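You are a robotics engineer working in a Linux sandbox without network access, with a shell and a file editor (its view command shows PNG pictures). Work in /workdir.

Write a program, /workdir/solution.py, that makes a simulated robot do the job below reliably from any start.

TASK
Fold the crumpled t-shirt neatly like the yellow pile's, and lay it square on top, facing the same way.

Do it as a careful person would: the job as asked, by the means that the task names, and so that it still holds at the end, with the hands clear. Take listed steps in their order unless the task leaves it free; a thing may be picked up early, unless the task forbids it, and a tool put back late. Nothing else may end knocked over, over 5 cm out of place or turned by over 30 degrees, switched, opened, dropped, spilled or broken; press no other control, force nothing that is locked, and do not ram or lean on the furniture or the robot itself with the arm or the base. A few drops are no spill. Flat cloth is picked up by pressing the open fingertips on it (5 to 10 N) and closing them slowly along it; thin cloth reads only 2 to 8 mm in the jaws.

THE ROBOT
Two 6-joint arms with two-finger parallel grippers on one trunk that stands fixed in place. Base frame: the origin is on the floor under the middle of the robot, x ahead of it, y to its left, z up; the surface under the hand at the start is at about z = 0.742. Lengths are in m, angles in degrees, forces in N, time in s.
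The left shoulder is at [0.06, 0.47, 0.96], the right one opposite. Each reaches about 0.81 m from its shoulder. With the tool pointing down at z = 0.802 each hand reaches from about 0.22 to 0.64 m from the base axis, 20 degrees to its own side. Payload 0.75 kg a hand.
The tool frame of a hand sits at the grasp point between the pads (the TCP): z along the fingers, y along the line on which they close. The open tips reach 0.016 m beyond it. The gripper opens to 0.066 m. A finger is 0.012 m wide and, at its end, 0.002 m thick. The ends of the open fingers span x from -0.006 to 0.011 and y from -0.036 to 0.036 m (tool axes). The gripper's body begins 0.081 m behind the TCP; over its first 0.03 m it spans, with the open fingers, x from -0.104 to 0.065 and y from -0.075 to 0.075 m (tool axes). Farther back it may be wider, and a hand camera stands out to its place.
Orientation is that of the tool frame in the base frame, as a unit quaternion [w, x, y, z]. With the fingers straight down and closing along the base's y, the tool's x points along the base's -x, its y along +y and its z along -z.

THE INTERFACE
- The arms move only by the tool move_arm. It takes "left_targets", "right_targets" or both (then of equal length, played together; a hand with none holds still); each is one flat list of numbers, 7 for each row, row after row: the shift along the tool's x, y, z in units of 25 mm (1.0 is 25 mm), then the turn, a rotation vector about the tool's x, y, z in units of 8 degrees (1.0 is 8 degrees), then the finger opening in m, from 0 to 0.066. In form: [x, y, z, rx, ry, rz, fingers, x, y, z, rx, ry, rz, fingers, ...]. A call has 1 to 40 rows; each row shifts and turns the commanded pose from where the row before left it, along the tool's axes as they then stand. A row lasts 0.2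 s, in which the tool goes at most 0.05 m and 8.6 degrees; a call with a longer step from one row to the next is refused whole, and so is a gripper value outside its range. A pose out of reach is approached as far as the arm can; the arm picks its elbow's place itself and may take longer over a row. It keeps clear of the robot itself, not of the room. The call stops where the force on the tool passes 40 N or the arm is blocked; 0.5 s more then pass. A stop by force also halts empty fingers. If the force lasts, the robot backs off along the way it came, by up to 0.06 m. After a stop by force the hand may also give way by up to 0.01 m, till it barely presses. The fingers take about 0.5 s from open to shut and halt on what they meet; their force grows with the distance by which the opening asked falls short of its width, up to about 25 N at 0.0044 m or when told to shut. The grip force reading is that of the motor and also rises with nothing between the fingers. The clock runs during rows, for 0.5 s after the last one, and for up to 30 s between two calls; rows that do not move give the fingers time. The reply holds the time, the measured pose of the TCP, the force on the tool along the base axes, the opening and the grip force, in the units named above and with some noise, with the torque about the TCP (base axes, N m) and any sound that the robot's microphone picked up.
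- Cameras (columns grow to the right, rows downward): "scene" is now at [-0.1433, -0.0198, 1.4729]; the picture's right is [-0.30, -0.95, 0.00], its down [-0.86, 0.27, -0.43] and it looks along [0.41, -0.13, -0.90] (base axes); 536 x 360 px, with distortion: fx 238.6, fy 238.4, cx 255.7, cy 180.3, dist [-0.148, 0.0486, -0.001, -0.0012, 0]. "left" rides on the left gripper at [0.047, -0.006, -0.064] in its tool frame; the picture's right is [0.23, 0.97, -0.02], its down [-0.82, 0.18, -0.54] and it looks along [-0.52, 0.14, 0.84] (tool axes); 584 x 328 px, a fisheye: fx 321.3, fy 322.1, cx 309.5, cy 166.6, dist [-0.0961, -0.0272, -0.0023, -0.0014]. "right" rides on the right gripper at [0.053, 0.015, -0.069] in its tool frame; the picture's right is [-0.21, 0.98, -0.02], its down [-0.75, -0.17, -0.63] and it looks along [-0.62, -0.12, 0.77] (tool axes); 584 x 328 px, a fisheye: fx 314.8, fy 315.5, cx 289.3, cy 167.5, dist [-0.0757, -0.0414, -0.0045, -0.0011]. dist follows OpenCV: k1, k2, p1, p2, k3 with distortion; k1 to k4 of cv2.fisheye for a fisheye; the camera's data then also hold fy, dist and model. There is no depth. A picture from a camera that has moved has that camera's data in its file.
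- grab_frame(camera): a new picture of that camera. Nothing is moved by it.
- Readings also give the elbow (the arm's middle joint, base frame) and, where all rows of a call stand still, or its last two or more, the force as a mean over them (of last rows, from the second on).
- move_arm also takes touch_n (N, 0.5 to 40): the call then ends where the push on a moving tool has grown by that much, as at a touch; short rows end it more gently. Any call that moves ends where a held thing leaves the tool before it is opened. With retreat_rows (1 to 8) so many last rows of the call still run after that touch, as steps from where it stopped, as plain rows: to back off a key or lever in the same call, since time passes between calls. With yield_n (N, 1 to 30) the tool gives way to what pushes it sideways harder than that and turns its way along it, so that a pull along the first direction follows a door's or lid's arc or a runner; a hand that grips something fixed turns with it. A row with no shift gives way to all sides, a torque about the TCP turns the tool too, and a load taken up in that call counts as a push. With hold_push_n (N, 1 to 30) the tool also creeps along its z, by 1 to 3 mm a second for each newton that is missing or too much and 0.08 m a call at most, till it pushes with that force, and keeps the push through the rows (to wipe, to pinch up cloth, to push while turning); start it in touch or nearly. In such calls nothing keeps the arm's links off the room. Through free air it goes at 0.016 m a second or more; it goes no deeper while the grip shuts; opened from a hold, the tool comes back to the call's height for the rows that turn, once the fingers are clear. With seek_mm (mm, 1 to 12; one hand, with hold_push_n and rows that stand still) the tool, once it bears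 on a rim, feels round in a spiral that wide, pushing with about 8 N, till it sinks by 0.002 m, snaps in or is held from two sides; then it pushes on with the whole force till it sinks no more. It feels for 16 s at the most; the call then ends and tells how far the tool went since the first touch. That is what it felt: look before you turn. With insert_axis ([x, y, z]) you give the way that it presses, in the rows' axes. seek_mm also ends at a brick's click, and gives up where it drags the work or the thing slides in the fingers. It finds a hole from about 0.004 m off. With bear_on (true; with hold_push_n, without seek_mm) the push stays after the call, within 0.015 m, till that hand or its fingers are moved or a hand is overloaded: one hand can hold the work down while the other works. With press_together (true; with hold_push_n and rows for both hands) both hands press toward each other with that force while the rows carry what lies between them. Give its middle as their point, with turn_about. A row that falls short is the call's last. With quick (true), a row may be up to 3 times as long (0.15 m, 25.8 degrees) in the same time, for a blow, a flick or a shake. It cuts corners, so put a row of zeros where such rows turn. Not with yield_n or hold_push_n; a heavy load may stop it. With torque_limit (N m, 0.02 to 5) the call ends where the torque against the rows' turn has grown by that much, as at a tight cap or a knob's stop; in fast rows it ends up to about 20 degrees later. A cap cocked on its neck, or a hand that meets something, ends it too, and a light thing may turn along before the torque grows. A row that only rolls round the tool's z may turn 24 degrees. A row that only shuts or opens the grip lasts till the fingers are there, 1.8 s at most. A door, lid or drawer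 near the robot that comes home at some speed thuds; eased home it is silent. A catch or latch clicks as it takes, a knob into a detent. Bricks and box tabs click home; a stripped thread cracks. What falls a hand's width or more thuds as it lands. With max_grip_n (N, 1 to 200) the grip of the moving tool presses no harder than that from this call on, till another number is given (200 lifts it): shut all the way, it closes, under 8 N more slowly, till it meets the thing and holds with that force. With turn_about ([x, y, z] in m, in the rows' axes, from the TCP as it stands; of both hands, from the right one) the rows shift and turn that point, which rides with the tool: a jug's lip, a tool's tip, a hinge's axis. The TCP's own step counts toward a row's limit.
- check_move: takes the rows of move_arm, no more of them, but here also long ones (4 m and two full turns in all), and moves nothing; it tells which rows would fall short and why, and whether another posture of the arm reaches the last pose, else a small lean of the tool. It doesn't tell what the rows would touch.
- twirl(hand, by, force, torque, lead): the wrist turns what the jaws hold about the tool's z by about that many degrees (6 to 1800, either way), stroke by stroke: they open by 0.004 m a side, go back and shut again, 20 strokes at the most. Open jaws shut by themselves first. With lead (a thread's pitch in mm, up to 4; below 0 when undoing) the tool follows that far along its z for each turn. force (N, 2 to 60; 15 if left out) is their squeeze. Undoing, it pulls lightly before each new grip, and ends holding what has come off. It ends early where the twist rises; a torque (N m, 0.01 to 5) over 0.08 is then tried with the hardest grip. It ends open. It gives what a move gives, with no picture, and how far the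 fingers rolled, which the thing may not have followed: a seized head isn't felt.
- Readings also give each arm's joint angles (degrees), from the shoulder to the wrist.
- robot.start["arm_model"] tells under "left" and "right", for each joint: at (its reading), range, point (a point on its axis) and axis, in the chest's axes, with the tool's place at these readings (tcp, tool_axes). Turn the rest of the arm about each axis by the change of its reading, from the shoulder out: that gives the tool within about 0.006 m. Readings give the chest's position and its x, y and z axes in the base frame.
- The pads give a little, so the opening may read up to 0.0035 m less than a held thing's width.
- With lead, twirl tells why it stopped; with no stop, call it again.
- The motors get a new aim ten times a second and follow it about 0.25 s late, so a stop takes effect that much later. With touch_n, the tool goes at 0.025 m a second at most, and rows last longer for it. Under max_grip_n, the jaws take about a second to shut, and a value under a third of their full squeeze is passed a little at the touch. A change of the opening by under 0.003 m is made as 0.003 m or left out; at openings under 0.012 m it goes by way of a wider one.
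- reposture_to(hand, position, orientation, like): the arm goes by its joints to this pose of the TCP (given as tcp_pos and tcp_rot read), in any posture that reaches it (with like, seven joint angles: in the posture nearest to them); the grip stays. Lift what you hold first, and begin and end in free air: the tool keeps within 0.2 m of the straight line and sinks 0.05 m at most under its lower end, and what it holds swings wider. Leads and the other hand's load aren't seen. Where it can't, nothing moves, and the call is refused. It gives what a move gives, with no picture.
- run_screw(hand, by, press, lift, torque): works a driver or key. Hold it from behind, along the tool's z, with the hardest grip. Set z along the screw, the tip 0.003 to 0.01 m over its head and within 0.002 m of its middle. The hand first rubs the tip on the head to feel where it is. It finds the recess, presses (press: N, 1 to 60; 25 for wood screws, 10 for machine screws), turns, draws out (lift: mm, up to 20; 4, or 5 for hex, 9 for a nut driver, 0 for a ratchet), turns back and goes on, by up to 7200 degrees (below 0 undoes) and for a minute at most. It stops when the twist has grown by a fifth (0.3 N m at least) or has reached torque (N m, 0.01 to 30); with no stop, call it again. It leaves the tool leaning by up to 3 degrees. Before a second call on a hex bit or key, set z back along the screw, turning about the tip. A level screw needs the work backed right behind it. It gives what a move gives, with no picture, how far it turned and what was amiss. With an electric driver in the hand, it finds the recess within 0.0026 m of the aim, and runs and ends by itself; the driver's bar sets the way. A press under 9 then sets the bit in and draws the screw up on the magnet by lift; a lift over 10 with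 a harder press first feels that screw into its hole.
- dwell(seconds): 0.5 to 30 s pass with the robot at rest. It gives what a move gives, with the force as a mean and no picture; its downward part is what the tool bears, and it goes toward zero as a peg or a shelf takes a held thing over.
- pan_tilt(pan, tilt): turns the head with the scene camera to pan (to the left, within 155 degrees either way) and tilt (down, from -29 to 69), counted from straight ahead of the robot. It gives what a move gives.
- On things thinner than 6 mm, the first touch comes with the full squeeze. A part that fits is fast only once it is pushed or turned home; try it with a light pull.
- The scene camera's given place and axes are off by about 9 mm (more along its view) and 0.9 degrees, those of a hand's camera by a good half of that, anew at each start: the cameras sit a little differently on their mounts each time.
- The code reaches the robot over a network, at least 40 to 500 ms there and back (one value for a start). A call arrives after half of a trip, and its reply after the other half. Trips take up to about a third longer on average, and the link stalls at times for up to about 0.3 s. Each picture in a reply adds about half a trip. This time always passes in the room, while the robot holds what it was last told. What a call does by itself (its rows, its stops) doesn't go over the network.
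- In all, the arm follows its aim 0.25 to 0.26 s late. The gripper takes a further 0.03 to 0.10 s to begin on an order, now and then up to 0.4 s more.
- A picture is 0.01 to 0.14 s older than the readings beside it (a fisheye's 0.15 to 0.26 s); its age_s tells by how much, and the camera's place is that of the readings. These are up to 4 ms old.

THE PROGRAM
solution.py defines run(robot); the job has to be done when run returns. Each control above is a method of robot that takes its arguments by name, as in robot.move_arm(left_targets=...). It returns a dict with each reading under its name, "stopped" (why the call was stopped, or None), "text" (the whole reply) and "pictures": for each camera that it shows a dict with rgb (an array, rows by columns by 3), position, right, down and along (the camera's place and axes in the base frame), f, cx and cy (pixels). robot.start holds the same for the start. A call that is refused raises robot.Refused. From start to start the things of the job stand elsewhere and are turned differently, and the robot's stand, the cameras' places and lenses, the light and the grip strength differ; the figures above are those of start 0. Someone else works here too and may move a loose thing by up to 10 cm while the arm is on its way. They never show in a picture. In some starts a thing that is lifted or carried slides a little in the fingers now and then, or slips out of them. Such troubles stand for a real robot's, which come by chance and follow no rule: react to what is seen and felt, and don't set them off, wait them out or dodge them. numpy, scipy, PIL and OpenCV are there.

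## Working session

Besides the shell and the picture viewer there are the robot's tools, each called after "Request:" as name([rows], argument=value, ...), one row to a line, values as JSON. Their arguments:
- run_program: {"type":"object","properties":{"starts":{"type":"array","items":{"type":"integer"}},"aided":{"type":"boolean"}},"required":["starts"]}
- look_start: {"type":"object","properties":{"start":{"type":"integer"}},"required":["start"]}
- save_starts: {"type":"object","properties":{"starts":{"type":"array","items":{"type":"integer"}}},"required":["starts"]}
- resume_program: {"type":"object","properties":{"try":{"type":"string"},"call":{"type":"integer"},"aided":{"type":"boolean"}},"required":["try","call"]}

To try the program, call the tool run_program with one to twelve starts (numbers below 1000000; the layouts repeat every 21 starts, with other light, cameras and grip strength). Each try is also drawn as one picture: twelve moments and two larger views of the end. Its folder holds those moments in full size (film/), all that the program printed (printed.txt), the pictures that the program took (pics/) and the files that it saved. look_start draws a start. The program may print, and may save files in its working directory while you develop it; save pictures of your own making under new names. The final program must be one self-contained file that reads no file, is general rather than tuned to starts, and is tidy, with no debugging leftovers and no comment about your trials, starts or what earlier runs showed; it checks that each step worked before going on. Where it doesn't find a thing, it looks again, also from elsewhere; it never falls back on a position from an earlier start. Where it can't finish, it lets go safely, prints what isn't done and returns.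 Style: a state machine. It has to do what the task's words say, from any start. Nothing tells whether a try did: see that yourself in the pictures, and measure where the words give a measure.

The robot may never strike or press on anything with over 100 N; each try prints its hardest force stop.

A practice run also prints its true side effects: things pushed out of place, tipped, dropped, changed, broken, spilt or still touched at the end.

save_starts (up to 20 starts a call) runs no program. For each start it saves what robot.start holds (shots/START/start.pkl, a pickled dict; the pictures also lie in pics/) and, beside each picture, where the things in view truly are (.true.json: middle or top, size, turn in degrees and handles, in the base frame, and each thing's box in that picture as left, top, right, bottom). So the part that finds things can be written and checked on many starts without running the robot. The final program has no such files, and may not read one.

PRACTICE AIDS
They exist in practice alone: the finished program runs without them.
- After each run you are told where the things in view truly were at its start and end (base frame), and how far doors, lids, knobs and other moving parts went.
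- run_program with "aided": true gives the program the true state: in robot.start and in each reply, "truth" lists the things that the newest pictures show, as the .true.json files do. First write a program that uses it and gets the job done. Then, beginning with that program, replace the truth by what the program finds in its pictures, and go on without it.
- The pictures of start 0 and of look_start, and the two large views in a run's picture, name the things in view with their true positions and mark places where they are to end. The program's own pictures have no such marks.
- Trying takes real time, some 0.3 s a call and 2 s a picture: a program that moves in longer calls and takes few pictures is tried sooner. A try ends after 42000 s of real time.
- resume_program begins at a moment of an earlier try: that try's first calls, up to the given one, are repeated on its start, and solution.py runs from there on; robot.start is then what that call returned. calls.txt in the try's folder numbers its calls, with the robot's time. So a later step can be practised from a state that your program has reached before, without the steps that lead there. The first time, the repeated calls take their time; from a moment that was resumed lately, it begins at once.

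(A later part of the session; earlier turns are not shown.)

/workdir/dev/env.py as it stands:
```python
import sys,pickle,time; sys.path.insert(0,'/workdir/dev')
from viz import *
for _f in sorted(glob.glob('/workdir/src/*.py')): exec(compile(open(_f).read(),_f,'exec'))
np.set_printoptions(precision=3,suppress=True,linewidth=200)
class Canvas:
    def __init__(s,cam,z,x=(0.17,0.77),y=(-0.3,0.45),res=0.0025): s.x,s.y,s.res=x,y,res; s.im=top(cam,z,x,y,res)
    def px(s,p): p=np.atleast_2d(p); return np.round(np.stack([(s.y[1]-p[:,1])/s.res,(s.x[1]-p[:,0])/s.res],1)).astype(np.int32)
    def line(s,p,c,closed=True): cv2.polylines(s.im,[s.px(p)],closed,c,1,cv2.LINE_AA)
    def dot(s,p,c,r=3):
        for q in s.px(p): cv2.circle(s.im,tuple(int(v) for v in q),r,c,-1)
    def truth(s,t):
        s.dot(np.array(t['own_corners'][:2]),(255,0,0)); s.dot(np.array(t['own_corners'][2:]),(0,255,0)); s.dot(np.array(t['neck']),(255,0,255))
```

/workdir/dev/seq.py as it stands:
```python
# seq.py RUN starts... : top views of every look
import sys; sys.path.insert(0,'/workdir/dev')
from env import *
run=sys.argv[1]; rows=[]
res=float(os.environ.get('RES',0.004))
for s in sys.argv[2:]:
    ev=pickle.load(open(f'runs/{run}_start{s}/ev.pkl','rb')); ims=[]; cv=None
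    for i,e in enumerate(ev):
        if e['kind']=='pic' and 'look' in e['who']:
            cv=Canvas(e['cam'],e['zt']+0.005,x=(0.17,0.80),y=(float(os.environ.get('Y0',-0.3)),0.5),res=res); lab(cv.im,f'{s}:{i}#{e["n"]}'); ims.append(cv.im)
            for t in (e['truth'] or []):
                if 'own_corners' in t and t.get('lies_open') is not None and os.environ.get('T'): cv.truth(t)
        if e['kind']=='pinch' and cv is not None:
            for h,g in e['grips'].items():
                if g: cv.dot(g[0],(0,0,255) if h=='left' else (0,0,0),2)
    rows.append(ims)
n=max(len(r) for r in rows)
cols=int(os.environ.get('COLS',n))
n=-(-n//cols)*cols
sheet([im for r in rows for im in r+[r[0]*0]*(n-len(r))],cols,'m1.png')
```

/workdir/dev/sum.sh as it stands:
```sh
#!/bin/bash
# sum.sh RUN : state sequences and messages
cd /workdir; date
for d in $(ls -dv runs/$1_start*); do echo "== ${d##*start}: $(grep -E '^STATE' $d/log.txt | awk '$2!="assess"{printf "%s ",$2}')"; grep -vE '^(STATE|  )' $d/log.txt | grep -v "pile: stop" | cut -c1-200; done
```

```bash
cd /workdir && dev/sum.sh 040
```

```text
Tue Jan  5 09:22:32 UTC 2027
== 100: survey feel_table open_heap spread_by_hem spread_by_hem fold_in_half bring_pile fold_onto_pile inspect smooth inspect return_pile return_pile inspect 
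HALVED 0.55 (array([0.425, 0.124]), -68.3, array([0.226, 0.189]), array([0.006, 0.   ]))
PUSH 90 0.58 len 0.18 aim [ 0.37  -0.127] -15 miss [ 0.001 -0.008] -2.5 skew -1.8 []
HALVED 0.55 (array([0.423, 0.123]), -68.5, array([0.226, 0.186]), array([ 0.006, -0.   ]))
DISORDER 0.23 (array([-0.   ,  0.006]), 1) []
DISORDER 0.59 (array([-0.002,  0.006]), 1) []
PUSH -90 0.35 len 0.17 aim [ 0.339 -0.303] 5 miss [ 0.002 -0.006] -1.2 skew -2.6 []
DISORDER 0.55 (array([-0.002,  0.006]), 1) []
The shirt lies folded on the pile.
== 101: survey feel_table open_heap spread_by_hem spread_by_hem fold_in_half bring_pile bring_pile bring_pile fold_onto_pile inspect smooth inspect return_pile return_pile return_pile return_pile inspect 
HALVED 0.58 (array([0.445, 0.138]), -69.2, array([0.23 , 0.191]), array([-0.003, -0.   ]))
PUSH -180 0.48 len 0.09 aim [ 0.375 -0.399] 5 miss [-0.008 -0.008] 6.4 skew 4.5 []
PUSH 90 0.38 len 0.13 aim [ 0.359 -0.282] 1 miss [-0.002  0.001] 0.7 skew 5.0 []
PUSH 90 0.43 len 0.16 aim [ 0.378 -0.127] -11 miss [ 0.002 -0.007] -0.5 skew 4.6 []
HALVED 0.58 (array([0.445, 0.138]), -69.2, array([0.23, 0.19]), array([-0.003,  0.   ]))
DISORDER 0.23 (array([-0.005, -0.006]), 1) []
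DISORDER 0.34 (array([-0.008, -0.004]), 1) []
PUSH -90 0.97 len 0.12 aim [ 0.384 -0.255] -4 miss [-0.001  0.001] 0.0 skew 4.6 []
PUSH -90 0.88 len 0.15 aim [ 0.405 -0.399] 1 miss [-0.005  0.004] -0.5 skew 4.3 []
PUSH 0 0.42 len 0.06 aim [ 0.464 -0.399] -7 miss [-0.004 -0.002] -1.7 skew 3.1 []
DISORDER 0.35 (array([-0.008, -0.005]), 1) []
The shirt lies folded on the pile.
== 102: survey feel_table open_heap spread_by_hem recover spread_by_hem recover spread_by_hem fold_in_half bring_pile bring_pile bring_pile fold_onto_pile inspect smooth inspect return_pile return_pile return_pile inspect 
spread_by_hem: a pinch came up empty
spread_by_hem: a pinch came up empty
HALVED 0.57 (array([0.418, 0.138]), -71.5, array([0.213, 0.184]), array([ 0., -0.]))
PUSH 90 0.92 len 0.11 aim [ 0.394 -0.259] -6 miss [ 0.015 -0.004] 0.8 skew 0.5 []
PUSH 90 0.33 len 0.12 aim [ 0.435 -0.145] -15 miss [ 0.005 -0.004] -0.3 skew 0.3 []
PUSH 180 0.48 len 0.06 aim [ 0.378 -0.127] -16 miss [-0.01  0.  ] 0.2 skew 0.5 []
HALVED 0.57 (array([0.417, 0.138]), -71.5, array([0.213, 0.183]), array([0., 0.]))
DISORDER 0.75 (array([0.012, 0.011]), 1) []
DISORDER 0.67 (array([0.008, 0.006]), 1) []
PUSH -90 0.67 len 0.12 aim [ 0.365 -0.247] 24 miss [0.005 0.001] 1.6 skew 1.6 []
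PUSH -90 0.51 len 0.13 aim [ 0.401 -0.367] -6 miss [-0.002 -0.005] -0.8 skew 1.0 []
DISORDER 0.45 (array([0.008, 0.006]), 1) []
The shirt lies folded on the pile.
== 103: survey feel_table open_heap spread_by_hem fold_in_half bring_pile bring_pile fold_onto_pile inspect smooth inspect return_pile return_pile return_pile inspect 
HALVED 0.58 (array([0.432, 0.14 ]), -69.8, array([0.223, 0.188]), array([-0.003,  0.   ]))
PUSH 90 0.13 len 0.16 aim [ 0.337 -0.319] -13 miss [-0.004  0.003] 4.1 skew 2.9 []
PUSH 90 0.29 len 0.19 aim [ 0.378 -0.127] -11 miss [-0.001 -0.005] 0.4 skew 3.2 []
HALVED 0.58 (array([0.433, 0.14 ]), -69.8, array([0.223, 0.186]), array([-0.003,  0.   ]))
DISORDER 0.39 (array([-0.003,  0.004]), -1) []
DISORDER 0.45 (array([-0.004,  0.003]), 0) []
PUSH -90 0.03 len 0.16 aim [ 0.346 -0.287] -12 miss [-0.    -0.006] -0.5 skew 2.8 []
PUSH -90 0.06 len 0.19 aim [ 0.304 -0.476] -14 miss [ 0.004 -0.005] 1.3 skew 3.7 []
DISORDER 0.37 (array([-0.004,  0.004]), 0) []
The shirt lies folded on the pile.
== 104: survey feel_table open_heap spread spread draw_out stretch spread spread draw_out stretch draw_out stretch spread recover spread recover draw_out stretch spread spread draw_out stretch spread_by_hem fold_in_half bring_pile bring_pile fold_onto_pile inspect smooth inspect return_pile return_pile return_pile return_pile inspect 
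spread: a move fell short (out of reach)
spread: a move fell short (out of reach)
HALVED 0.61 (array([0.438, 0.139]), -68.1, array([0.217, 0.186]), array([-0.013, -0.   ]))
PUSH 90 0.45 len 0.18 aim [ 0.369 -0.347] 11 miss [-0.002  0.001] 1.4 skew 1.0 []
PUSH 90 0.52 len 0.22 aim [ 0.378 -0.127] -11 miss [ 0.   -0.01] 0.2 skew 1.1 []
HALVED 0.61 (array([0.437, 0.139]), -68.2, array([0.218, 0.187]), array([-0.012,  0.   ]))
DISORDER 0.5 (array([-0.012,  0.005]), -1) []
DISORDER 0.54 (array([-0.013,  0.005]), -1) []
PUSH -90 0.24 len 0.17 aim [ 0.364 -0.308] 8 miss [ 0.008 -0.002] 1.2 skew 1.9 []
PUSH -90 0.5 len 0.21 aim [ 0.422 -0.514] 30 miss [ 0.016 -0.   ] 0.6 skew 2.4 []
PUSH 180 0.22 len 0.02 aim [ 0.422 -0.514] 30 miss [-0.005 -0.001] 0.3 skew 2.6 []
DISORDER 0.59 (array([-0.015,  0.004]), -1) []
The shirt lies folded on the pile.
== 107: survey feel_table open_heap spread_by_hem fold_in_half recover spread spread_by_hem spread draw_out stretch draw_out stretch spread recover recover spread recover draw_out stretch spread recover spread recover draw_out stretch spread spread_by_hem fold_in_half recover fold_in_half bring_pile bring_pile bring_pile fold_onto_pile inspect clear_pile fetch return_pile return_pile return_pile open_heap spread spread draw_out stretch spread spread spread_by_hem fold_in_half bring_pile bring_pile bring_pile fold_onto_pile inspect smooth inspect return_pile return_pile recover survey survey inspect clear_pile fetch return_pile open_heap spread spread draw_out stretch spread spread_by_hem spread_by_hem spread recover spread recover spread recover draw_out stretch recover 
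fold_in_half: the cloth slipped out of the fingers
spread: a move fell short (out of reach)
recover: a move fell short (stopped in row 9 (left hand): the arm was blocked (hand on the other arm); the commanded pose is now the measured one)
spread: a move fell short (out of reach)
spread: a move fell short (out of reach)
spread: a move fell short (out of reach)
fold_in_half: a pinch came up empty
HALVED 0.59 (array([0.442, 0.13 ]), -69.6, array([0.229, 0.192]), array([-0.004, -0.   ]))
PUSH 90 0.23 len 0.2 aim [ 0.411 -0.307] 24 miss [0.016 0.001] -4.7 skew -3.3 []
PUSH 90 0.6 len 0.18 aim [ 0.386 -0.127] -7 miss [ 0.026 -0.007] -2.4 skew -5.0 []
PUSH 180 0.56 len 0.03 aim [ 0.378 -0.127] -11 miss [-0.013 -0.001] -1.3 skew -5.9 []
HALVED 0.59 (array([0.443, 0.13 ]), -69.6, array([0.229, 0.187]), array([-0.003, -0.   ]))
DISORDER 1.59 (array([-0.007, -0.006]), 10) []
inspect: the shirt does not lie square on the pile
PUSH -90 0.47 len 0.2 aim [ 0.386 -0.327] 31 miss [-0.005 -0.008] -1.9 skew -7.2 []
PUSH -90 0.47 len 0.18 aim [ 0.452 -0.507] 3 miss [-0.005 -0.007] -0.5 skew -7.6 []
HALVED 0.55 (array([0.44 , 0.134]), -69.1, array([0.215, 0.192]), array([ 0.004, -0.   ]))
PUSH 90 0.32 len 0.14 aim [ 0.423 -0.375] 24 miss [-0.007  0.002] 0.9 skew -6.9 []
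PUSH 90 0.35 len 0.11 aim [ 0.38  -0.269] 9 miss [ 0.004 -0.   ] 0.0 skew -6.9 []
PUSH 90 0.35 len 0.14 aim [ 0.378 -0.127] -11 miss [ 0.006 -0.002] 0.5 skew -6.6 []
HALVED 0.55 (array([0.44 , 0.134]), -69.0, array([0.215, 0.186]), array([0.003, 0.   ]))
DISORDER 0.81 (array([ 0.007, -0.006]), 7) []
DISORDER 0.72 (array([ 0.006, -0.007]), 6) []
PUSH -90 0.39 len 0.18 aim [ 0.392 -0.307] 24 miss [-0.003 -0.018] -0.8 skew -7.1 []
PUSH -90 0.32 len 0.19 aim [ 0.452 -0.507] 3 miss [0. 0.] 0.0 skew -7.1 []
return_pile: the pile was not seen after a push
assess: the loose shirt is not in view
assess: the loose shirt is not in view
DISORDER inf None []
inspect: the shirt does not lie square on the pile
spread: a move fell short (stopped in row 9 (left hand): the arm was blocked (arm near the other arm); the commanded pose is now the measured one)
spread: a move fell short (stopped in row 9 (right hand): the force on the tool passed its limit at 51 N (the readings are from after the stop) (hand on the other arm); the commanded pose is now the m
spread: a move fell short (out of reach)
stretch: the cloth slipped out of the fingers
Not done: the shirt does not lie folded on the pile (it took too many steps).
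== 111: survey feel_table open_heap recover draw_out stretch spread spread draw_out stretch spread_by_hem fold_in_half bring_pile bring_pile bring_pile fold_onto_pile inspect smooth inspect return_pile return_pile return_pile inspect 
open_heap: a move fell short (stopped in row 1 (left hand): the held thing left the tool; the commanded pose is now the measured one)
HALVED 0.58 (array([0.423, 0.126]), -68.7, array([0.226, 0.192]), array([-0.003,  0.   ]))
PUSH 90 0.68 len 0.14 aim [ 0.349 -0.293] -18 miss [0.012 0.001] 0.5 skew 0.4 []
PUSH 90 0.6 len 0.17 aim [ 0.386 -0.127] -13 miss [ 0.016 -0.004] -0.6 skew -0.1 []
PUSH 180 0.52 len 0.02 aim [ 0.378 -0.127] -14 miss [-0.006 -0.002] -1.2 skew -0.9 []
HALVED 0.58 (array([0.423, 0.125]), -68.7, array([0.227, 0.189]), array([-0.003, -0.   ]))
DISORDER 0.33 (array([-0.   ,  0.008]), -1) []
DISORDER 0.35 (array([-0.002,  0.009]), -3) []
PUSH -90 0.68 len 0.14 aim [ 0.352 -0.263] -17 miss [-0.002 -0.004] -1.1 skew -1.7 []
PUSH -90 0.4 len 0.16 aim [ 0.316 -0.422] -15 miss [-0.    -0.004] 0.4 skew -1.4 []
DISORDER 0.39 (array([-0.002,  0.01 ]), -3) []
The shirt lies folded on the pile.
== 112: survey feel_table open_heap spread_by_hem fold_in_half bring_pile bring_pile bring_pile fold_onto_pile inspect smooth inspect return_pile return_pile return_pile return_pile inspect 
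HALVED 0.58 (array([0.416, 0.141]), -70.6, array([0.214, 0.186]), array([-0.002,  0.   ]))
PUSH 90 0.84 len 0.1 aim [ 0.531 -0.208] -26 miss [0.018 0.002] -5.7 skew -4.0 []
PUSH -180 0.86 len 0.04 aim [ 0.519 -0.194] -45 miss [-0.005 -0.005] 5.9 skew 0.1 []
PUSH -180 0.53 len 0.15 aim [ 0.378 -0.127] -17 miss [-0.     0.009] -3.5 skew -2.3 []
HALVED 0.58 (array([0.416, 0.141]), -70.6, array([0.214, 0.187]), array([-0.002,  0.   ]))
DISORDER 0.44 (array([0.011, 0.001]), 3) []
DISORDER 0.45 (array([0.006, 0.005]), 1) []
PUSH -90 0.58 len 0.11 aim [ 0.362 -0.229] 3 miss [0.012 0.   ] 4.4 skew 0.7 []
PUSH -90 0.41 len 0.15 aim [ 0.419 -0.368] 32 miss [0.013 0.001] -0.3 skew 0.5 []
PUSH 0 0.32 len 0.12 aim [ 0.534 -0.308] 14 miss [-0.003 -0.   ] 1.6 skew 1.7 []
DISORDER 0.2 (array([0.005, 0.005]), 1) []
The shirt lies folded on the pile.
== 114: survey feel_table open_heap spread_by_hem fold_in_half bring_pile bring_pile fold_onto_pile inspect smooth inspect return_pile return_pile inspect 
HALVED 0.56 (array([0.427, 0.132]), -67.5, array([0.222, 0.191]), array([ 0.001, -0.   ]))
PUSH 90 0.56 len 0.17 aim [ 0.378 -0.127] -11 miss [ 0.023 -0.006] -2.3 skew -1.6 []
PUSH 180 0.37 len 0.02 aim [ 0.384 -0.133] -13 miss [-0.011  0.   ] 0.5 skew -1.3 []
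HALVED 0.56 (array([0.427, 0.132]), -67.5, array([0.222, 0.188]), array([ 0.001, -0.   ]))
DISORDER 0.31 (array([ 0.003, -0.002]), 1) []
DISORDER 0.39 (array([ 0.004, -0.004]), 1) []
PUSH -90 0.7 len 0.17 aim [ 0.386 -0.297] 14 miss [-0.002  0.002] -3.4 skew -3.6 []
DISORDER 0.45 (array([ 0.003, -0.001]), 1) []
The shirt lies folded on the pile.
== 115: survey feel_table open_heap spread spread_by_hem fold_in_half bring_pile bring_pile bring_pile fold_onto_pile inspect smooth inspect return_pile return_pile return_pile inspect 
HALVED 0.56 (array([0.434, 0.13 ]), -67.2, array([0.216, 0.188]), array([-0.005,  0.   ]))
PUSH 90 0.78 len 0.16 aim [ 0.36  -0.323] -19 miss [-0.001  0.003] 3.5 skew 2.4 []
PUSH 90 0.55 len 0.2 aim [ 0.386 -0.127] -12 miss [ 0.011 -0.004] 0.1 skew 2.5 []
PUSH 180 0.54 len 0.02 aim [ 0.378 -0.127] -12 miss [ 0.001 -0.001] -0.7 skew 2.1 []
HALVED 0.56 (array([0.434, 0.13 ]), -67.2, array([0.216, 0.188]), array([-0.004,  0.   ]))
DISORDER 0.41 (array([-0.01 ,  0.003]), 0) []
DISORDER 0.48 (array([-0.012,  0.005]), 1) []
PUSH -90 0.52 len 0.16 aim [ 0.355 -0.288] -16 miss [ 0.004 -0.001] -0.0 skew 2.0 []
PUSH -90 0.46 len 0.19 aim [ 0.317 -0.474] -20 miss [-0.     0.004] 1.8 skew 3.3 []
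DISORDER 0.48 (array([-0.012,  0.005]), 1) []
The shirt lies folded on the pile.
== 118: survey feel_table open_heap spread_by_hem fold_in_half bring_pile bring_pile fold_onto_pile inspect smooth inspect return_pile return_pile return_pile inspect 
HALVED 0.58 (array([0.428, 0.137]), -72.0, array([0.222, 0.187]), array([-0.006, -0.   ]))
PUSH 180 0.1 len 0.1 aim [ 0.363 -0.233] -10 miss [ 0.001 -0.017] 5.5 skew 3.8 []
PUSH 90 0.15 len 0.12 aim [ 0.378 -0.127] -11 miss [0.003 0.   ] 1.2 skew 4.7 []
HALVED 0.58 (array([0.428, 0.137]), -71.8, array([0.222, 0.186]), array([-0.006,  0.   ]))
DISORDER 0.3 (array([0.008, 0.002]), 0) []
DISORDER 0.27 (array([ 0.004, -0.   ]), 1) []
PUSH -90 0.73 len 0.15 aim [ 0.402 -0.273] 25 miss [0.006 0.004] 0.9 skew 5.3 []
PUSH 0 0.97 len 0.06 aim [ 0.463 -0.245] -6 miss [-0.    -0.009] 3.8 skew 8.0 []
DISORDER 0.23 (array([0.004, 0.001]), 1) []
The shirt lies folded on the pile.
== 119: survey feel_table open_heap spread_by_hem spread_by_hem fold_in_half bring_pile bring_pile bring_pile fold_onto_pile inspect smooth inspect return_pile return_pile return_pile inspect 
HALVED 0.52 (array([0.42, 0.13]), -68.4, array([0.216, 0.188]), array([ 0.002, -0.   ]))
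PUSH 180 0.32 len 0.1 aim [ 0.363 -0.41 ] -1 miss [-0.016 -0.006] 2.8 skew 2.0 []
PUSH 90 0.22 len 0.13 aim [ 0.353 -0.285] -4 miss [0.003 0.005] -1.0 skew 1.2 []
PUSH 90 0.13 len 0.16 aim [ 0.378 -0.127] -11 miss [ 0.005 -0.001] 0.2 skew 1.3 []
HALVED 0.52 (array([0.42, 0.13]), -68.4, array([0.216, 0.186]), array([ 0.002, -0.   ]))
DISORDER 0.62 (array([0.016, 0.   ]), 1) []
DISORDER 0.81 (array([ 0.012, -0.005]), 1) []
PUSH -90 0.98 len 0.21 aim [ 0.44 -0.33] 22 miss [-0.012 -0.005] -2.7 skew -0.6 []
PUSH -90 0.94 len 0.09 aim [ 0.454 -0.43 ] -11 miss [-0.002 -0.002] -0.2 skew -0.8 []
DISORDER 0.79 (array([ 0.012, -0.005]), 1) []
The shirt lies folded on the pile.
```

View /workdir/runs/040_start103/film.png

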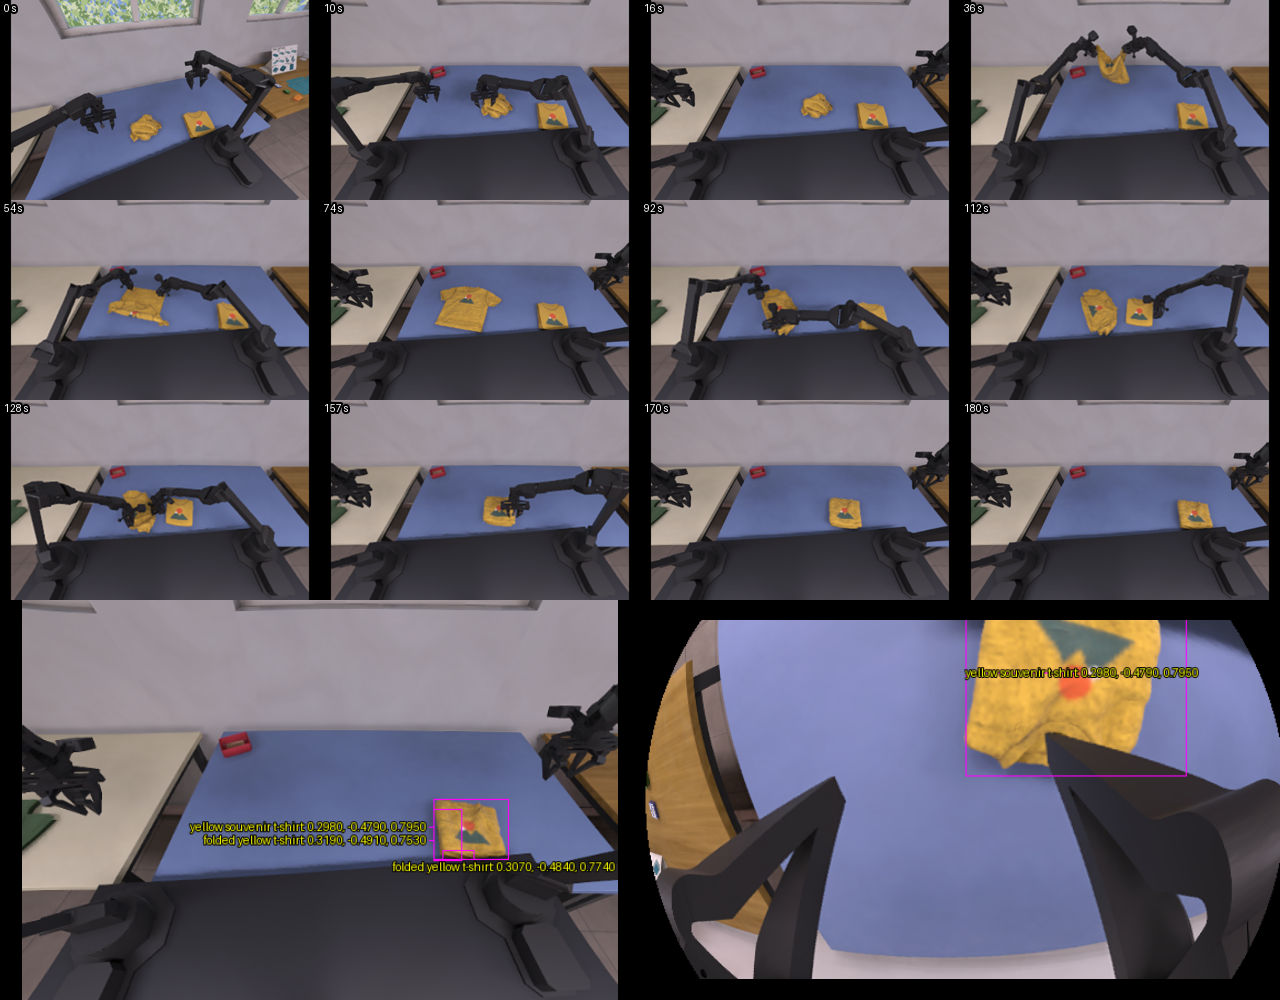

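```bash
cd /workdir && COLS=10 python3 dev/seq.py 040 104 115 111; ls runs/040_start103/film runs/040_start103/pics | head -50
```

```text
runs/040_start103/film:
00_0s.png
01_10s.png
02_16s.png
03_36s.png
04_54s.png
05_74s.png
06_92s.png
07_112s.png
08_128s.png
09_157s.png
10_170s.png
11_180s.png

runs/040_start103/pics:
000_left.json
000_left.png
000_right.json
000_right.png
000_scene.json
000_scene.png
003_scene.json
003_scene.png
005_scene.json
005_scene.png
007_scene.json
007_scene.png
009_scene.json
009_scene.png
011_scene.json
011_scene.png
013_scene.json
013_scene.png
015_scene.json
015_scene.png
021_scene.json
021_scene.png
038_scene.json
038_scene.png
051_scene.json
051_scene.png
063_scene.json
063_scene.png
070_scene.json
070_scene.png
077_scene.json
077_scene.png
078_scene.json
078_scene.png
092_scene.json
```

View /workdir/m1.png

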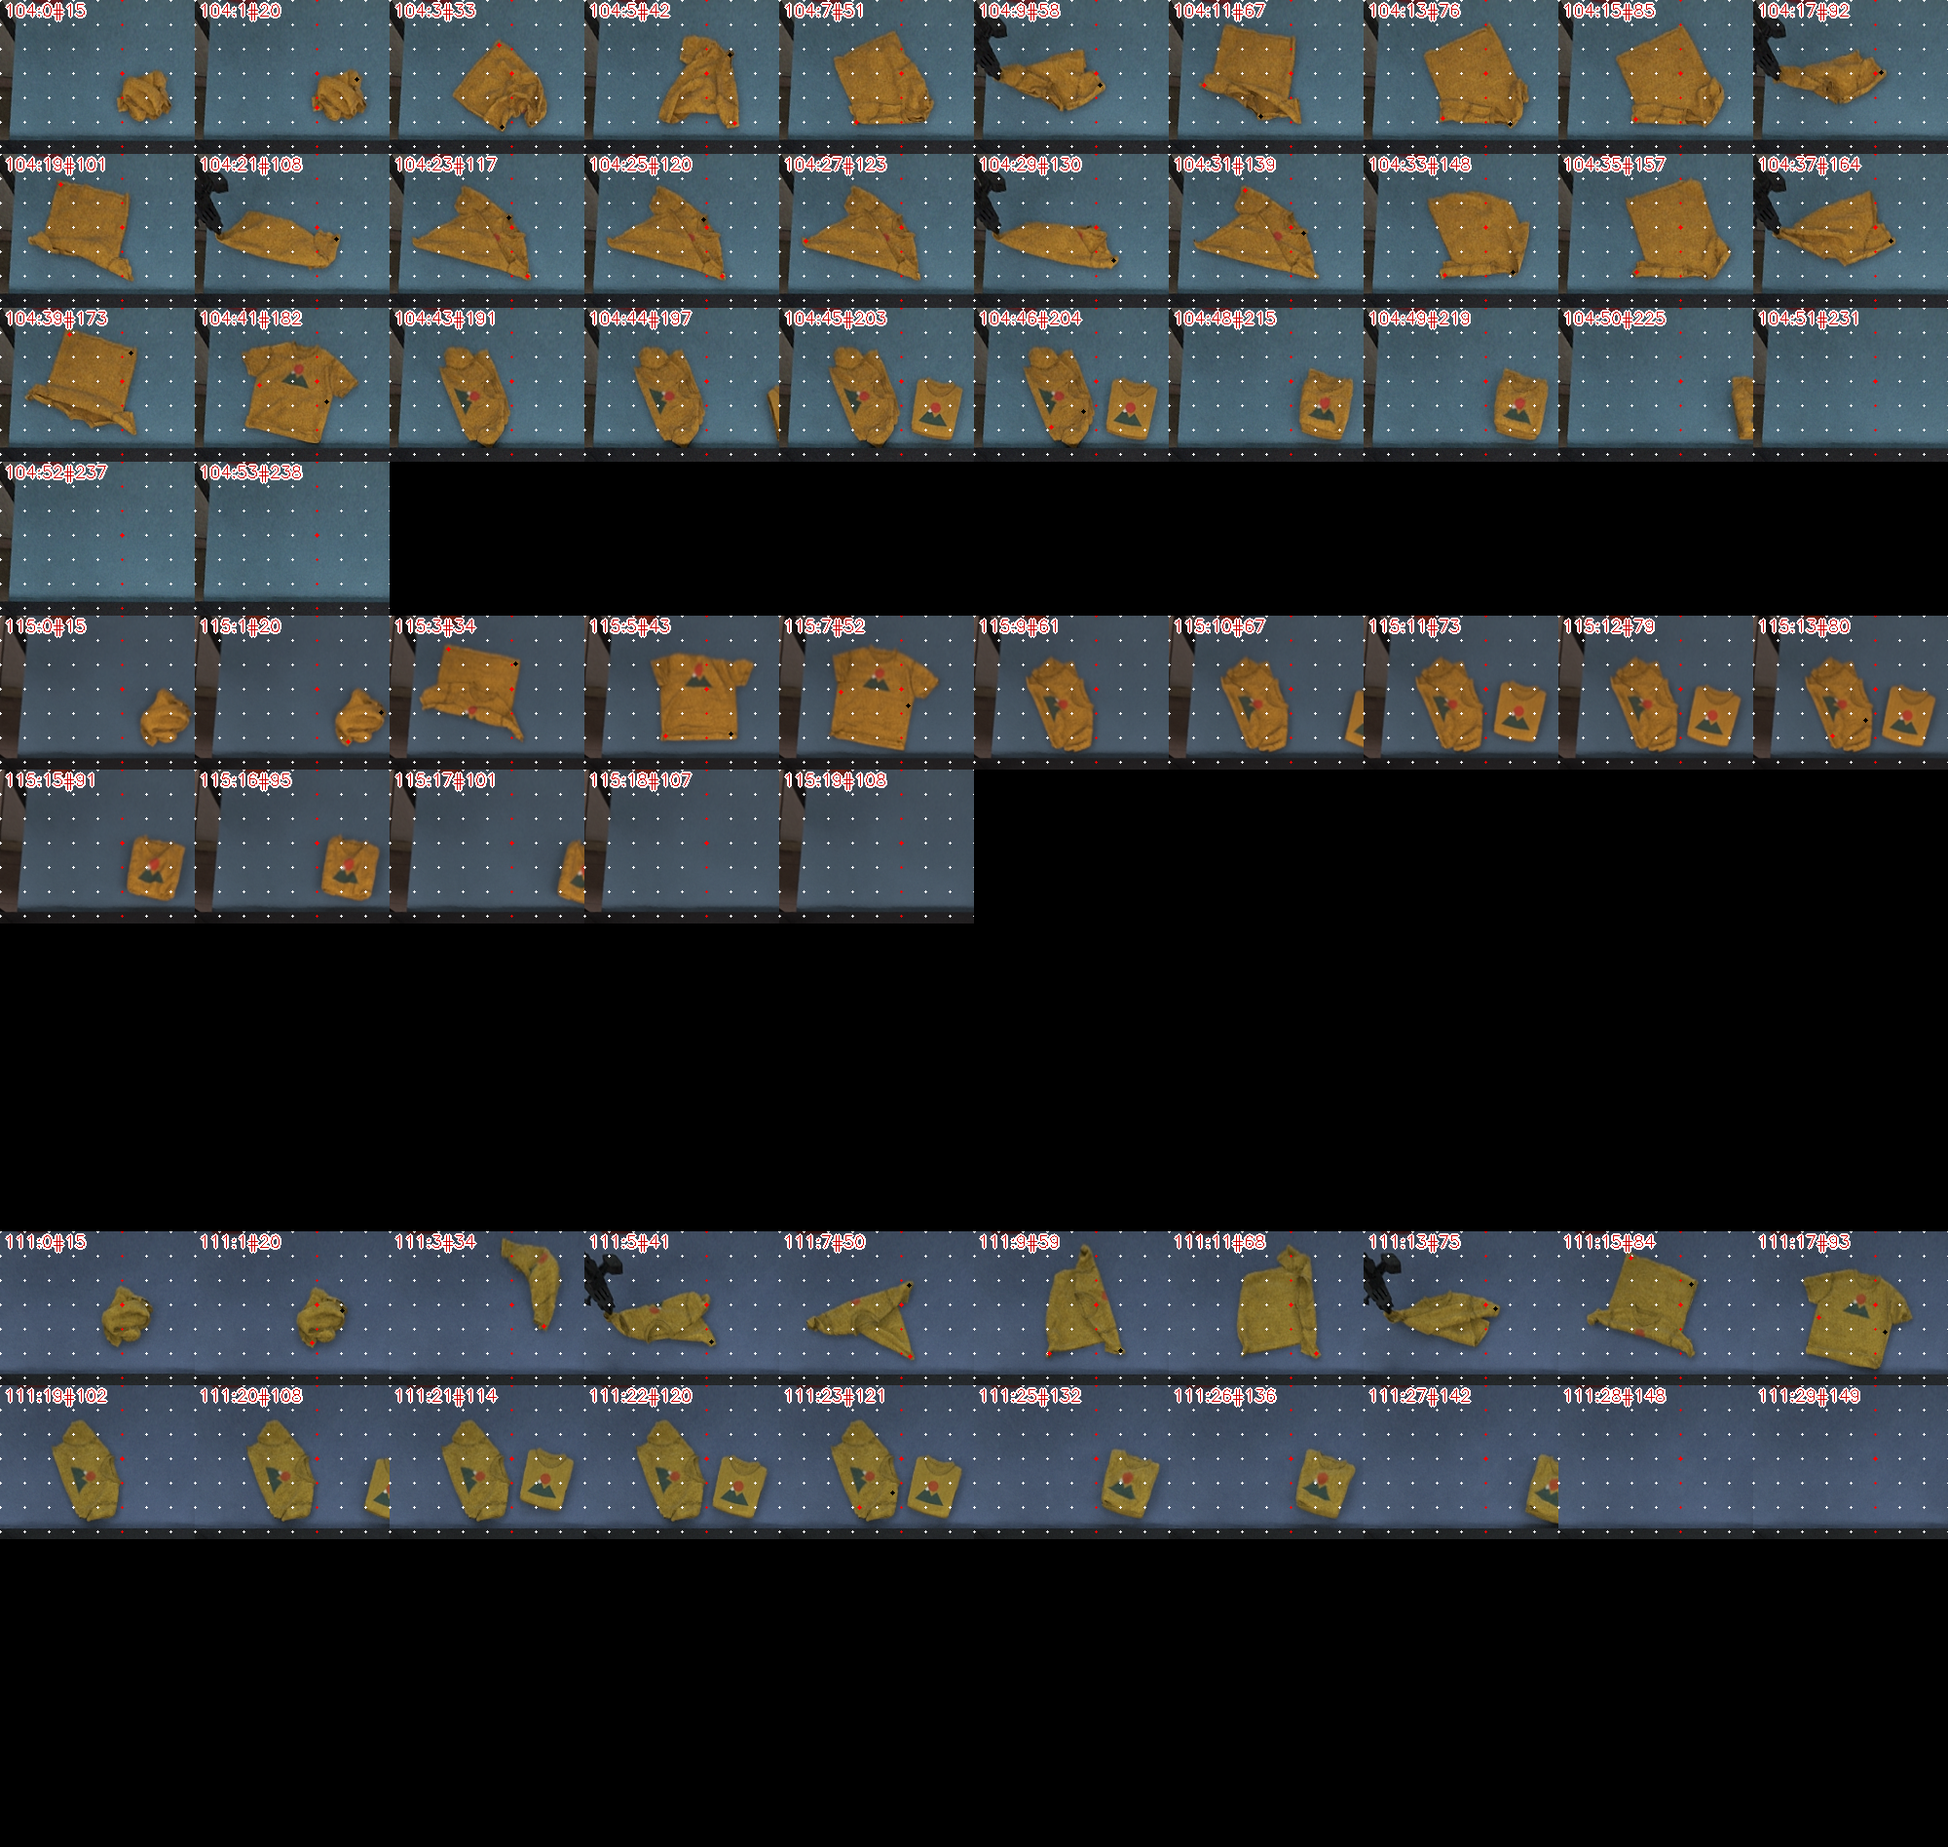

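```bash
cd /workdir && COLS=10 RES=0.0045 python3 dev/seq.py 040 107; grep -n -B8 "slipped" runs/040_start107/log.txt | head -40 | cut -c1-220; grep -n -B12 -A6 "held thing" runs/040_start111/log.txt | head -40 | cut -c1-260
```

```text
115-       l goal [   0.494    0.201    0.746 -108.122    0.   ] err [ 1.  4. -2.] F [-0.2, 0.4, 2.9] M [0.07, 0.01, 0.05] w 0.0351 0.1 J [31, 47, 0, 76, 0, 58, -78]
116-       r goal [ 0.412 -0.048  0.746 71.878  0.   ] err [ 1. -2. -2.] F [-0.1, 0.8, 1.6] M [-0.02, 0.02, -0.03] w 0.0348 0.1 J [50, 54, 0, 60, 0, 66, -21]
117-  #47 t=83.1 w=1137 rows=6 {'hold_push_n': 6} 
118-       l goal [   0.494    0.201    0.746 -108.122    0.   ] err [ 1.  4. -5.] F [0.4, -0.4, 6.9] M [-0.07, 0.01, 0.04] w 0.0012 0.1 J [31, 47, 0, 76, 0, 57, -77]
119-       r goal [ 0.412 -0.048  0.746 71.878  0.   ] err [ 4. -2. -5.] F [2.6, 1.8, 7.8] M [0.04, -0.01, 0.04] w 0.002 25.1 J [50, 55, 0, 61, 0, 64, -22]
120-  #48 t=86.1 w=1193 rows=11  
121-       l goal [   0.604    0.06     1.005 -160.921    0.   ] err [  1.   3. -20.] F [2.9, -1.8, -0.6] M [0.04, -0.03, -0.03] w 0.0 21.7 J [36, 47, 0, 36, 1, 62, -125]
122-       r goal [ 0.349 -0.033  1.005 19.079  0.   ] err [ -1.   0. -14.] F [-0.5, -1.9, -1.7] M [0.02, -0.02, -0.06] w 0.002 25.7 J [56, 40, 0, 40, 0, 103, 37]
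123:fold_in_half: the cloth slipped out of the fingers
--
1397-       r goal [ 0.544 -0.003  0.77  45.    28.   ] err [-42.  70.  13.] F [-1.0, -0.7, -0.1] M [0.01, 0.01, 0.03] w 0.0351 0.0 J [50, 64, 0, 40, 4, 46, -3]
1398-  #510 t=1056.8 w=10427 rows=6  
1399-       r goal [ 0.585 -0.077  0.729 45.    28.   ] err [-47. 100.  18.] F [-0.7, 3.8, 7.1] M [0.03, 0.02, -0.01] w 0.0345 0.0 J [44, 64, 0, 47, 12, 38, -16]
1400-  #511 t=1063.4 w=10512 rows=6 {'hold_push_n': 6} 
1401-       r goal [ 0.585 -0.077  0.729 45.    28.   ] err [-36.  89.  16.] F [-3.2, -2.8, 7.8] M [-0.02, 0.01, -0.05] w 0.0012 0.0 J [43, 64, 0, 47, 12, 38, -16]
1402-  #512 t=1067.2 w=10558 rows=16  
1403-       l goal [  0.762   0.223   1.08  -91.445   0.   ] err [ -0.   6. -17.] F [-1.5, 0.5, -1.8] M [0.09, 0.05, -0.0] w 0.002 26.7 J [18, 48, 0, 33, 1, 38, -73]
1404-       r goal [ 0.626 -0.15   1.08   8.555  0.   ] err [  4.  -0. -26.] F [4.9, 3.5, 2.3] M [0.01, 0.07, -0.01] w 0.0 21.4 J [29, 38, 0, 38, 0, 68, 21]
1405:stretch: the cloth slipped out of the fingers
52-  #26 t=42.2 w=422 rows=1  
53-       l goal [  0.739   0.16    1.088 -58.72    0.   ] err [ -1.  -4. -30.] F [-2.7, 1.5, -1.5] M [0.02, 0.01, -0.0] w 0.0039 4.0 J [25, 48, 0, 33, -1, 36, -33]
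54-       r goal [ 0.649 -0.087  1.088 26.28   0.   ] err [  1.   4. -27.] F [-0.8, -0.5, -2.2] M [-0.07, -0.02, -0.03] w 0.0031 32.5 J [34, 44, 0, 34, 0, 53, 8]
55-  #27 t=43.1 w=445 rows=1  
56-       l goal [  0.746   0.179   1.088 -58.72    0.   ] err [  0.  -5. -31.] F [4.0, -0.6, -0.3] M [0.04, 0.02, -0.01] w 0.0039 3.3 J [24, 48, 0, 33, -1, 36, -34]
57-       r goal [ 0.642 -0.106  1.088 26.28   0.   ] err [  2.   4. -21.] F [5.1, 4.2, 1.4] M [-0.01, -0.0, -0.0] w 0.0031 33.0 J [33, 42, 0, 34, 0, 58, 6]
58-  #28 t=44.0 w=463 rows=1  
59-       l goal [  0.753   0.198   1.088 -58.72    0.   ] err [ -2. -10. -32.] F [-0.9, -0.2, -0.8] M [0.05, -0.05, -0.02] w 0.0039 4.2 J [23, 48, 0, 33, -1, 37, -36]
60-       r goal [ 0.636 -0.125  1.088 26.28   0.   ] err [ -0.   6. -23.] F [-0.5, 1.1, -1.8] M [-0.04, -0.03, -0.03] w 0.0031 32.9 J [32, 41, 0, 34, 0, 63, 5]
61-  #29 t=45.0 w=484 rows=1  
62-       l goal [  0.76    0.217   1.088 -58.72    0.   ] err [  0.  -5. -35.] F [1.4, -0.3, -0.6] M [0.03, -0.08, -0.06] w 0.0028 0.0 J [21, 48, 0, 34, -1, 36, -37]
63-       r goal [ 0.629 -0.144  1.088 26.28   0.   ] err [  2.   4. -25.] F [0.6, 0.0, -0.3] M [0.0, -0.01, 0.01] w 0.0031 32.9 J [30, 41, 0, 33, 0, 69, 4]
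64:  #30 t=46.5 w=519 rows=1  ['stopped in row 1 (left hand): the held thing left the tool; the commanded pose is now the measured one']
65-       l goal [  0.764   0.229   1.088 -58.72    0.   ] err [ -4. -14. -30.] F [-2.4, 0.9, -0.2] M [0.01, -0.02, 0.04] w 0.0 25.6 J [20, 48, 0, 33, -1, 38, -38]
66-       r goal [ 0.624 -0.156  1.088 26.28   0.   ] err [  5.  13. -22.] F [-2.1, -1.2, -1.7] M [-0.01, -0.06, -0.02] w 0.0031 32.6 J [30, 40, 0, 33, 0, 69, 4]
67:open_heap: a move fell short (stopped in row 1 (left hand): the held thing left the tool; the commanded pose is now the measured one)
68-STATE recover call 30 wall 519
69-  #31 t=49.2 w=584 rows=10  
70-       l goal [  0.546   0.259   0.827 -58.72    0.   ] err [ 4.  1. -7.] F [3.3, -1.1, -1.7] M [0.01, -0.04, 0.03] w 0.0 26.0 J [24, 45, 0, 64, 0, 72, -35]
71-       r goal [ 0.414 -0.099  0.827 26.28   0.   ] err [ 4. -0. -6.] F [2.6, 3.2, -1.6] M [-0.05, 0.03, -0.02] w 0.0031 33.2 J [47, 41, 0, 71, 0, 69, 20]
72-  #32 t=50.7 w=623 rows=3  
73-       l goal [  0.546   0.259   0.897 -58.72    0.   ] err [  1.   3. -11.] F [0.5, -0.4, -2.0] M [-0.02, -0.02, -0.0] w 0.04 0.0 J [24, 40, 0, 59, 0, 81, -35]
```

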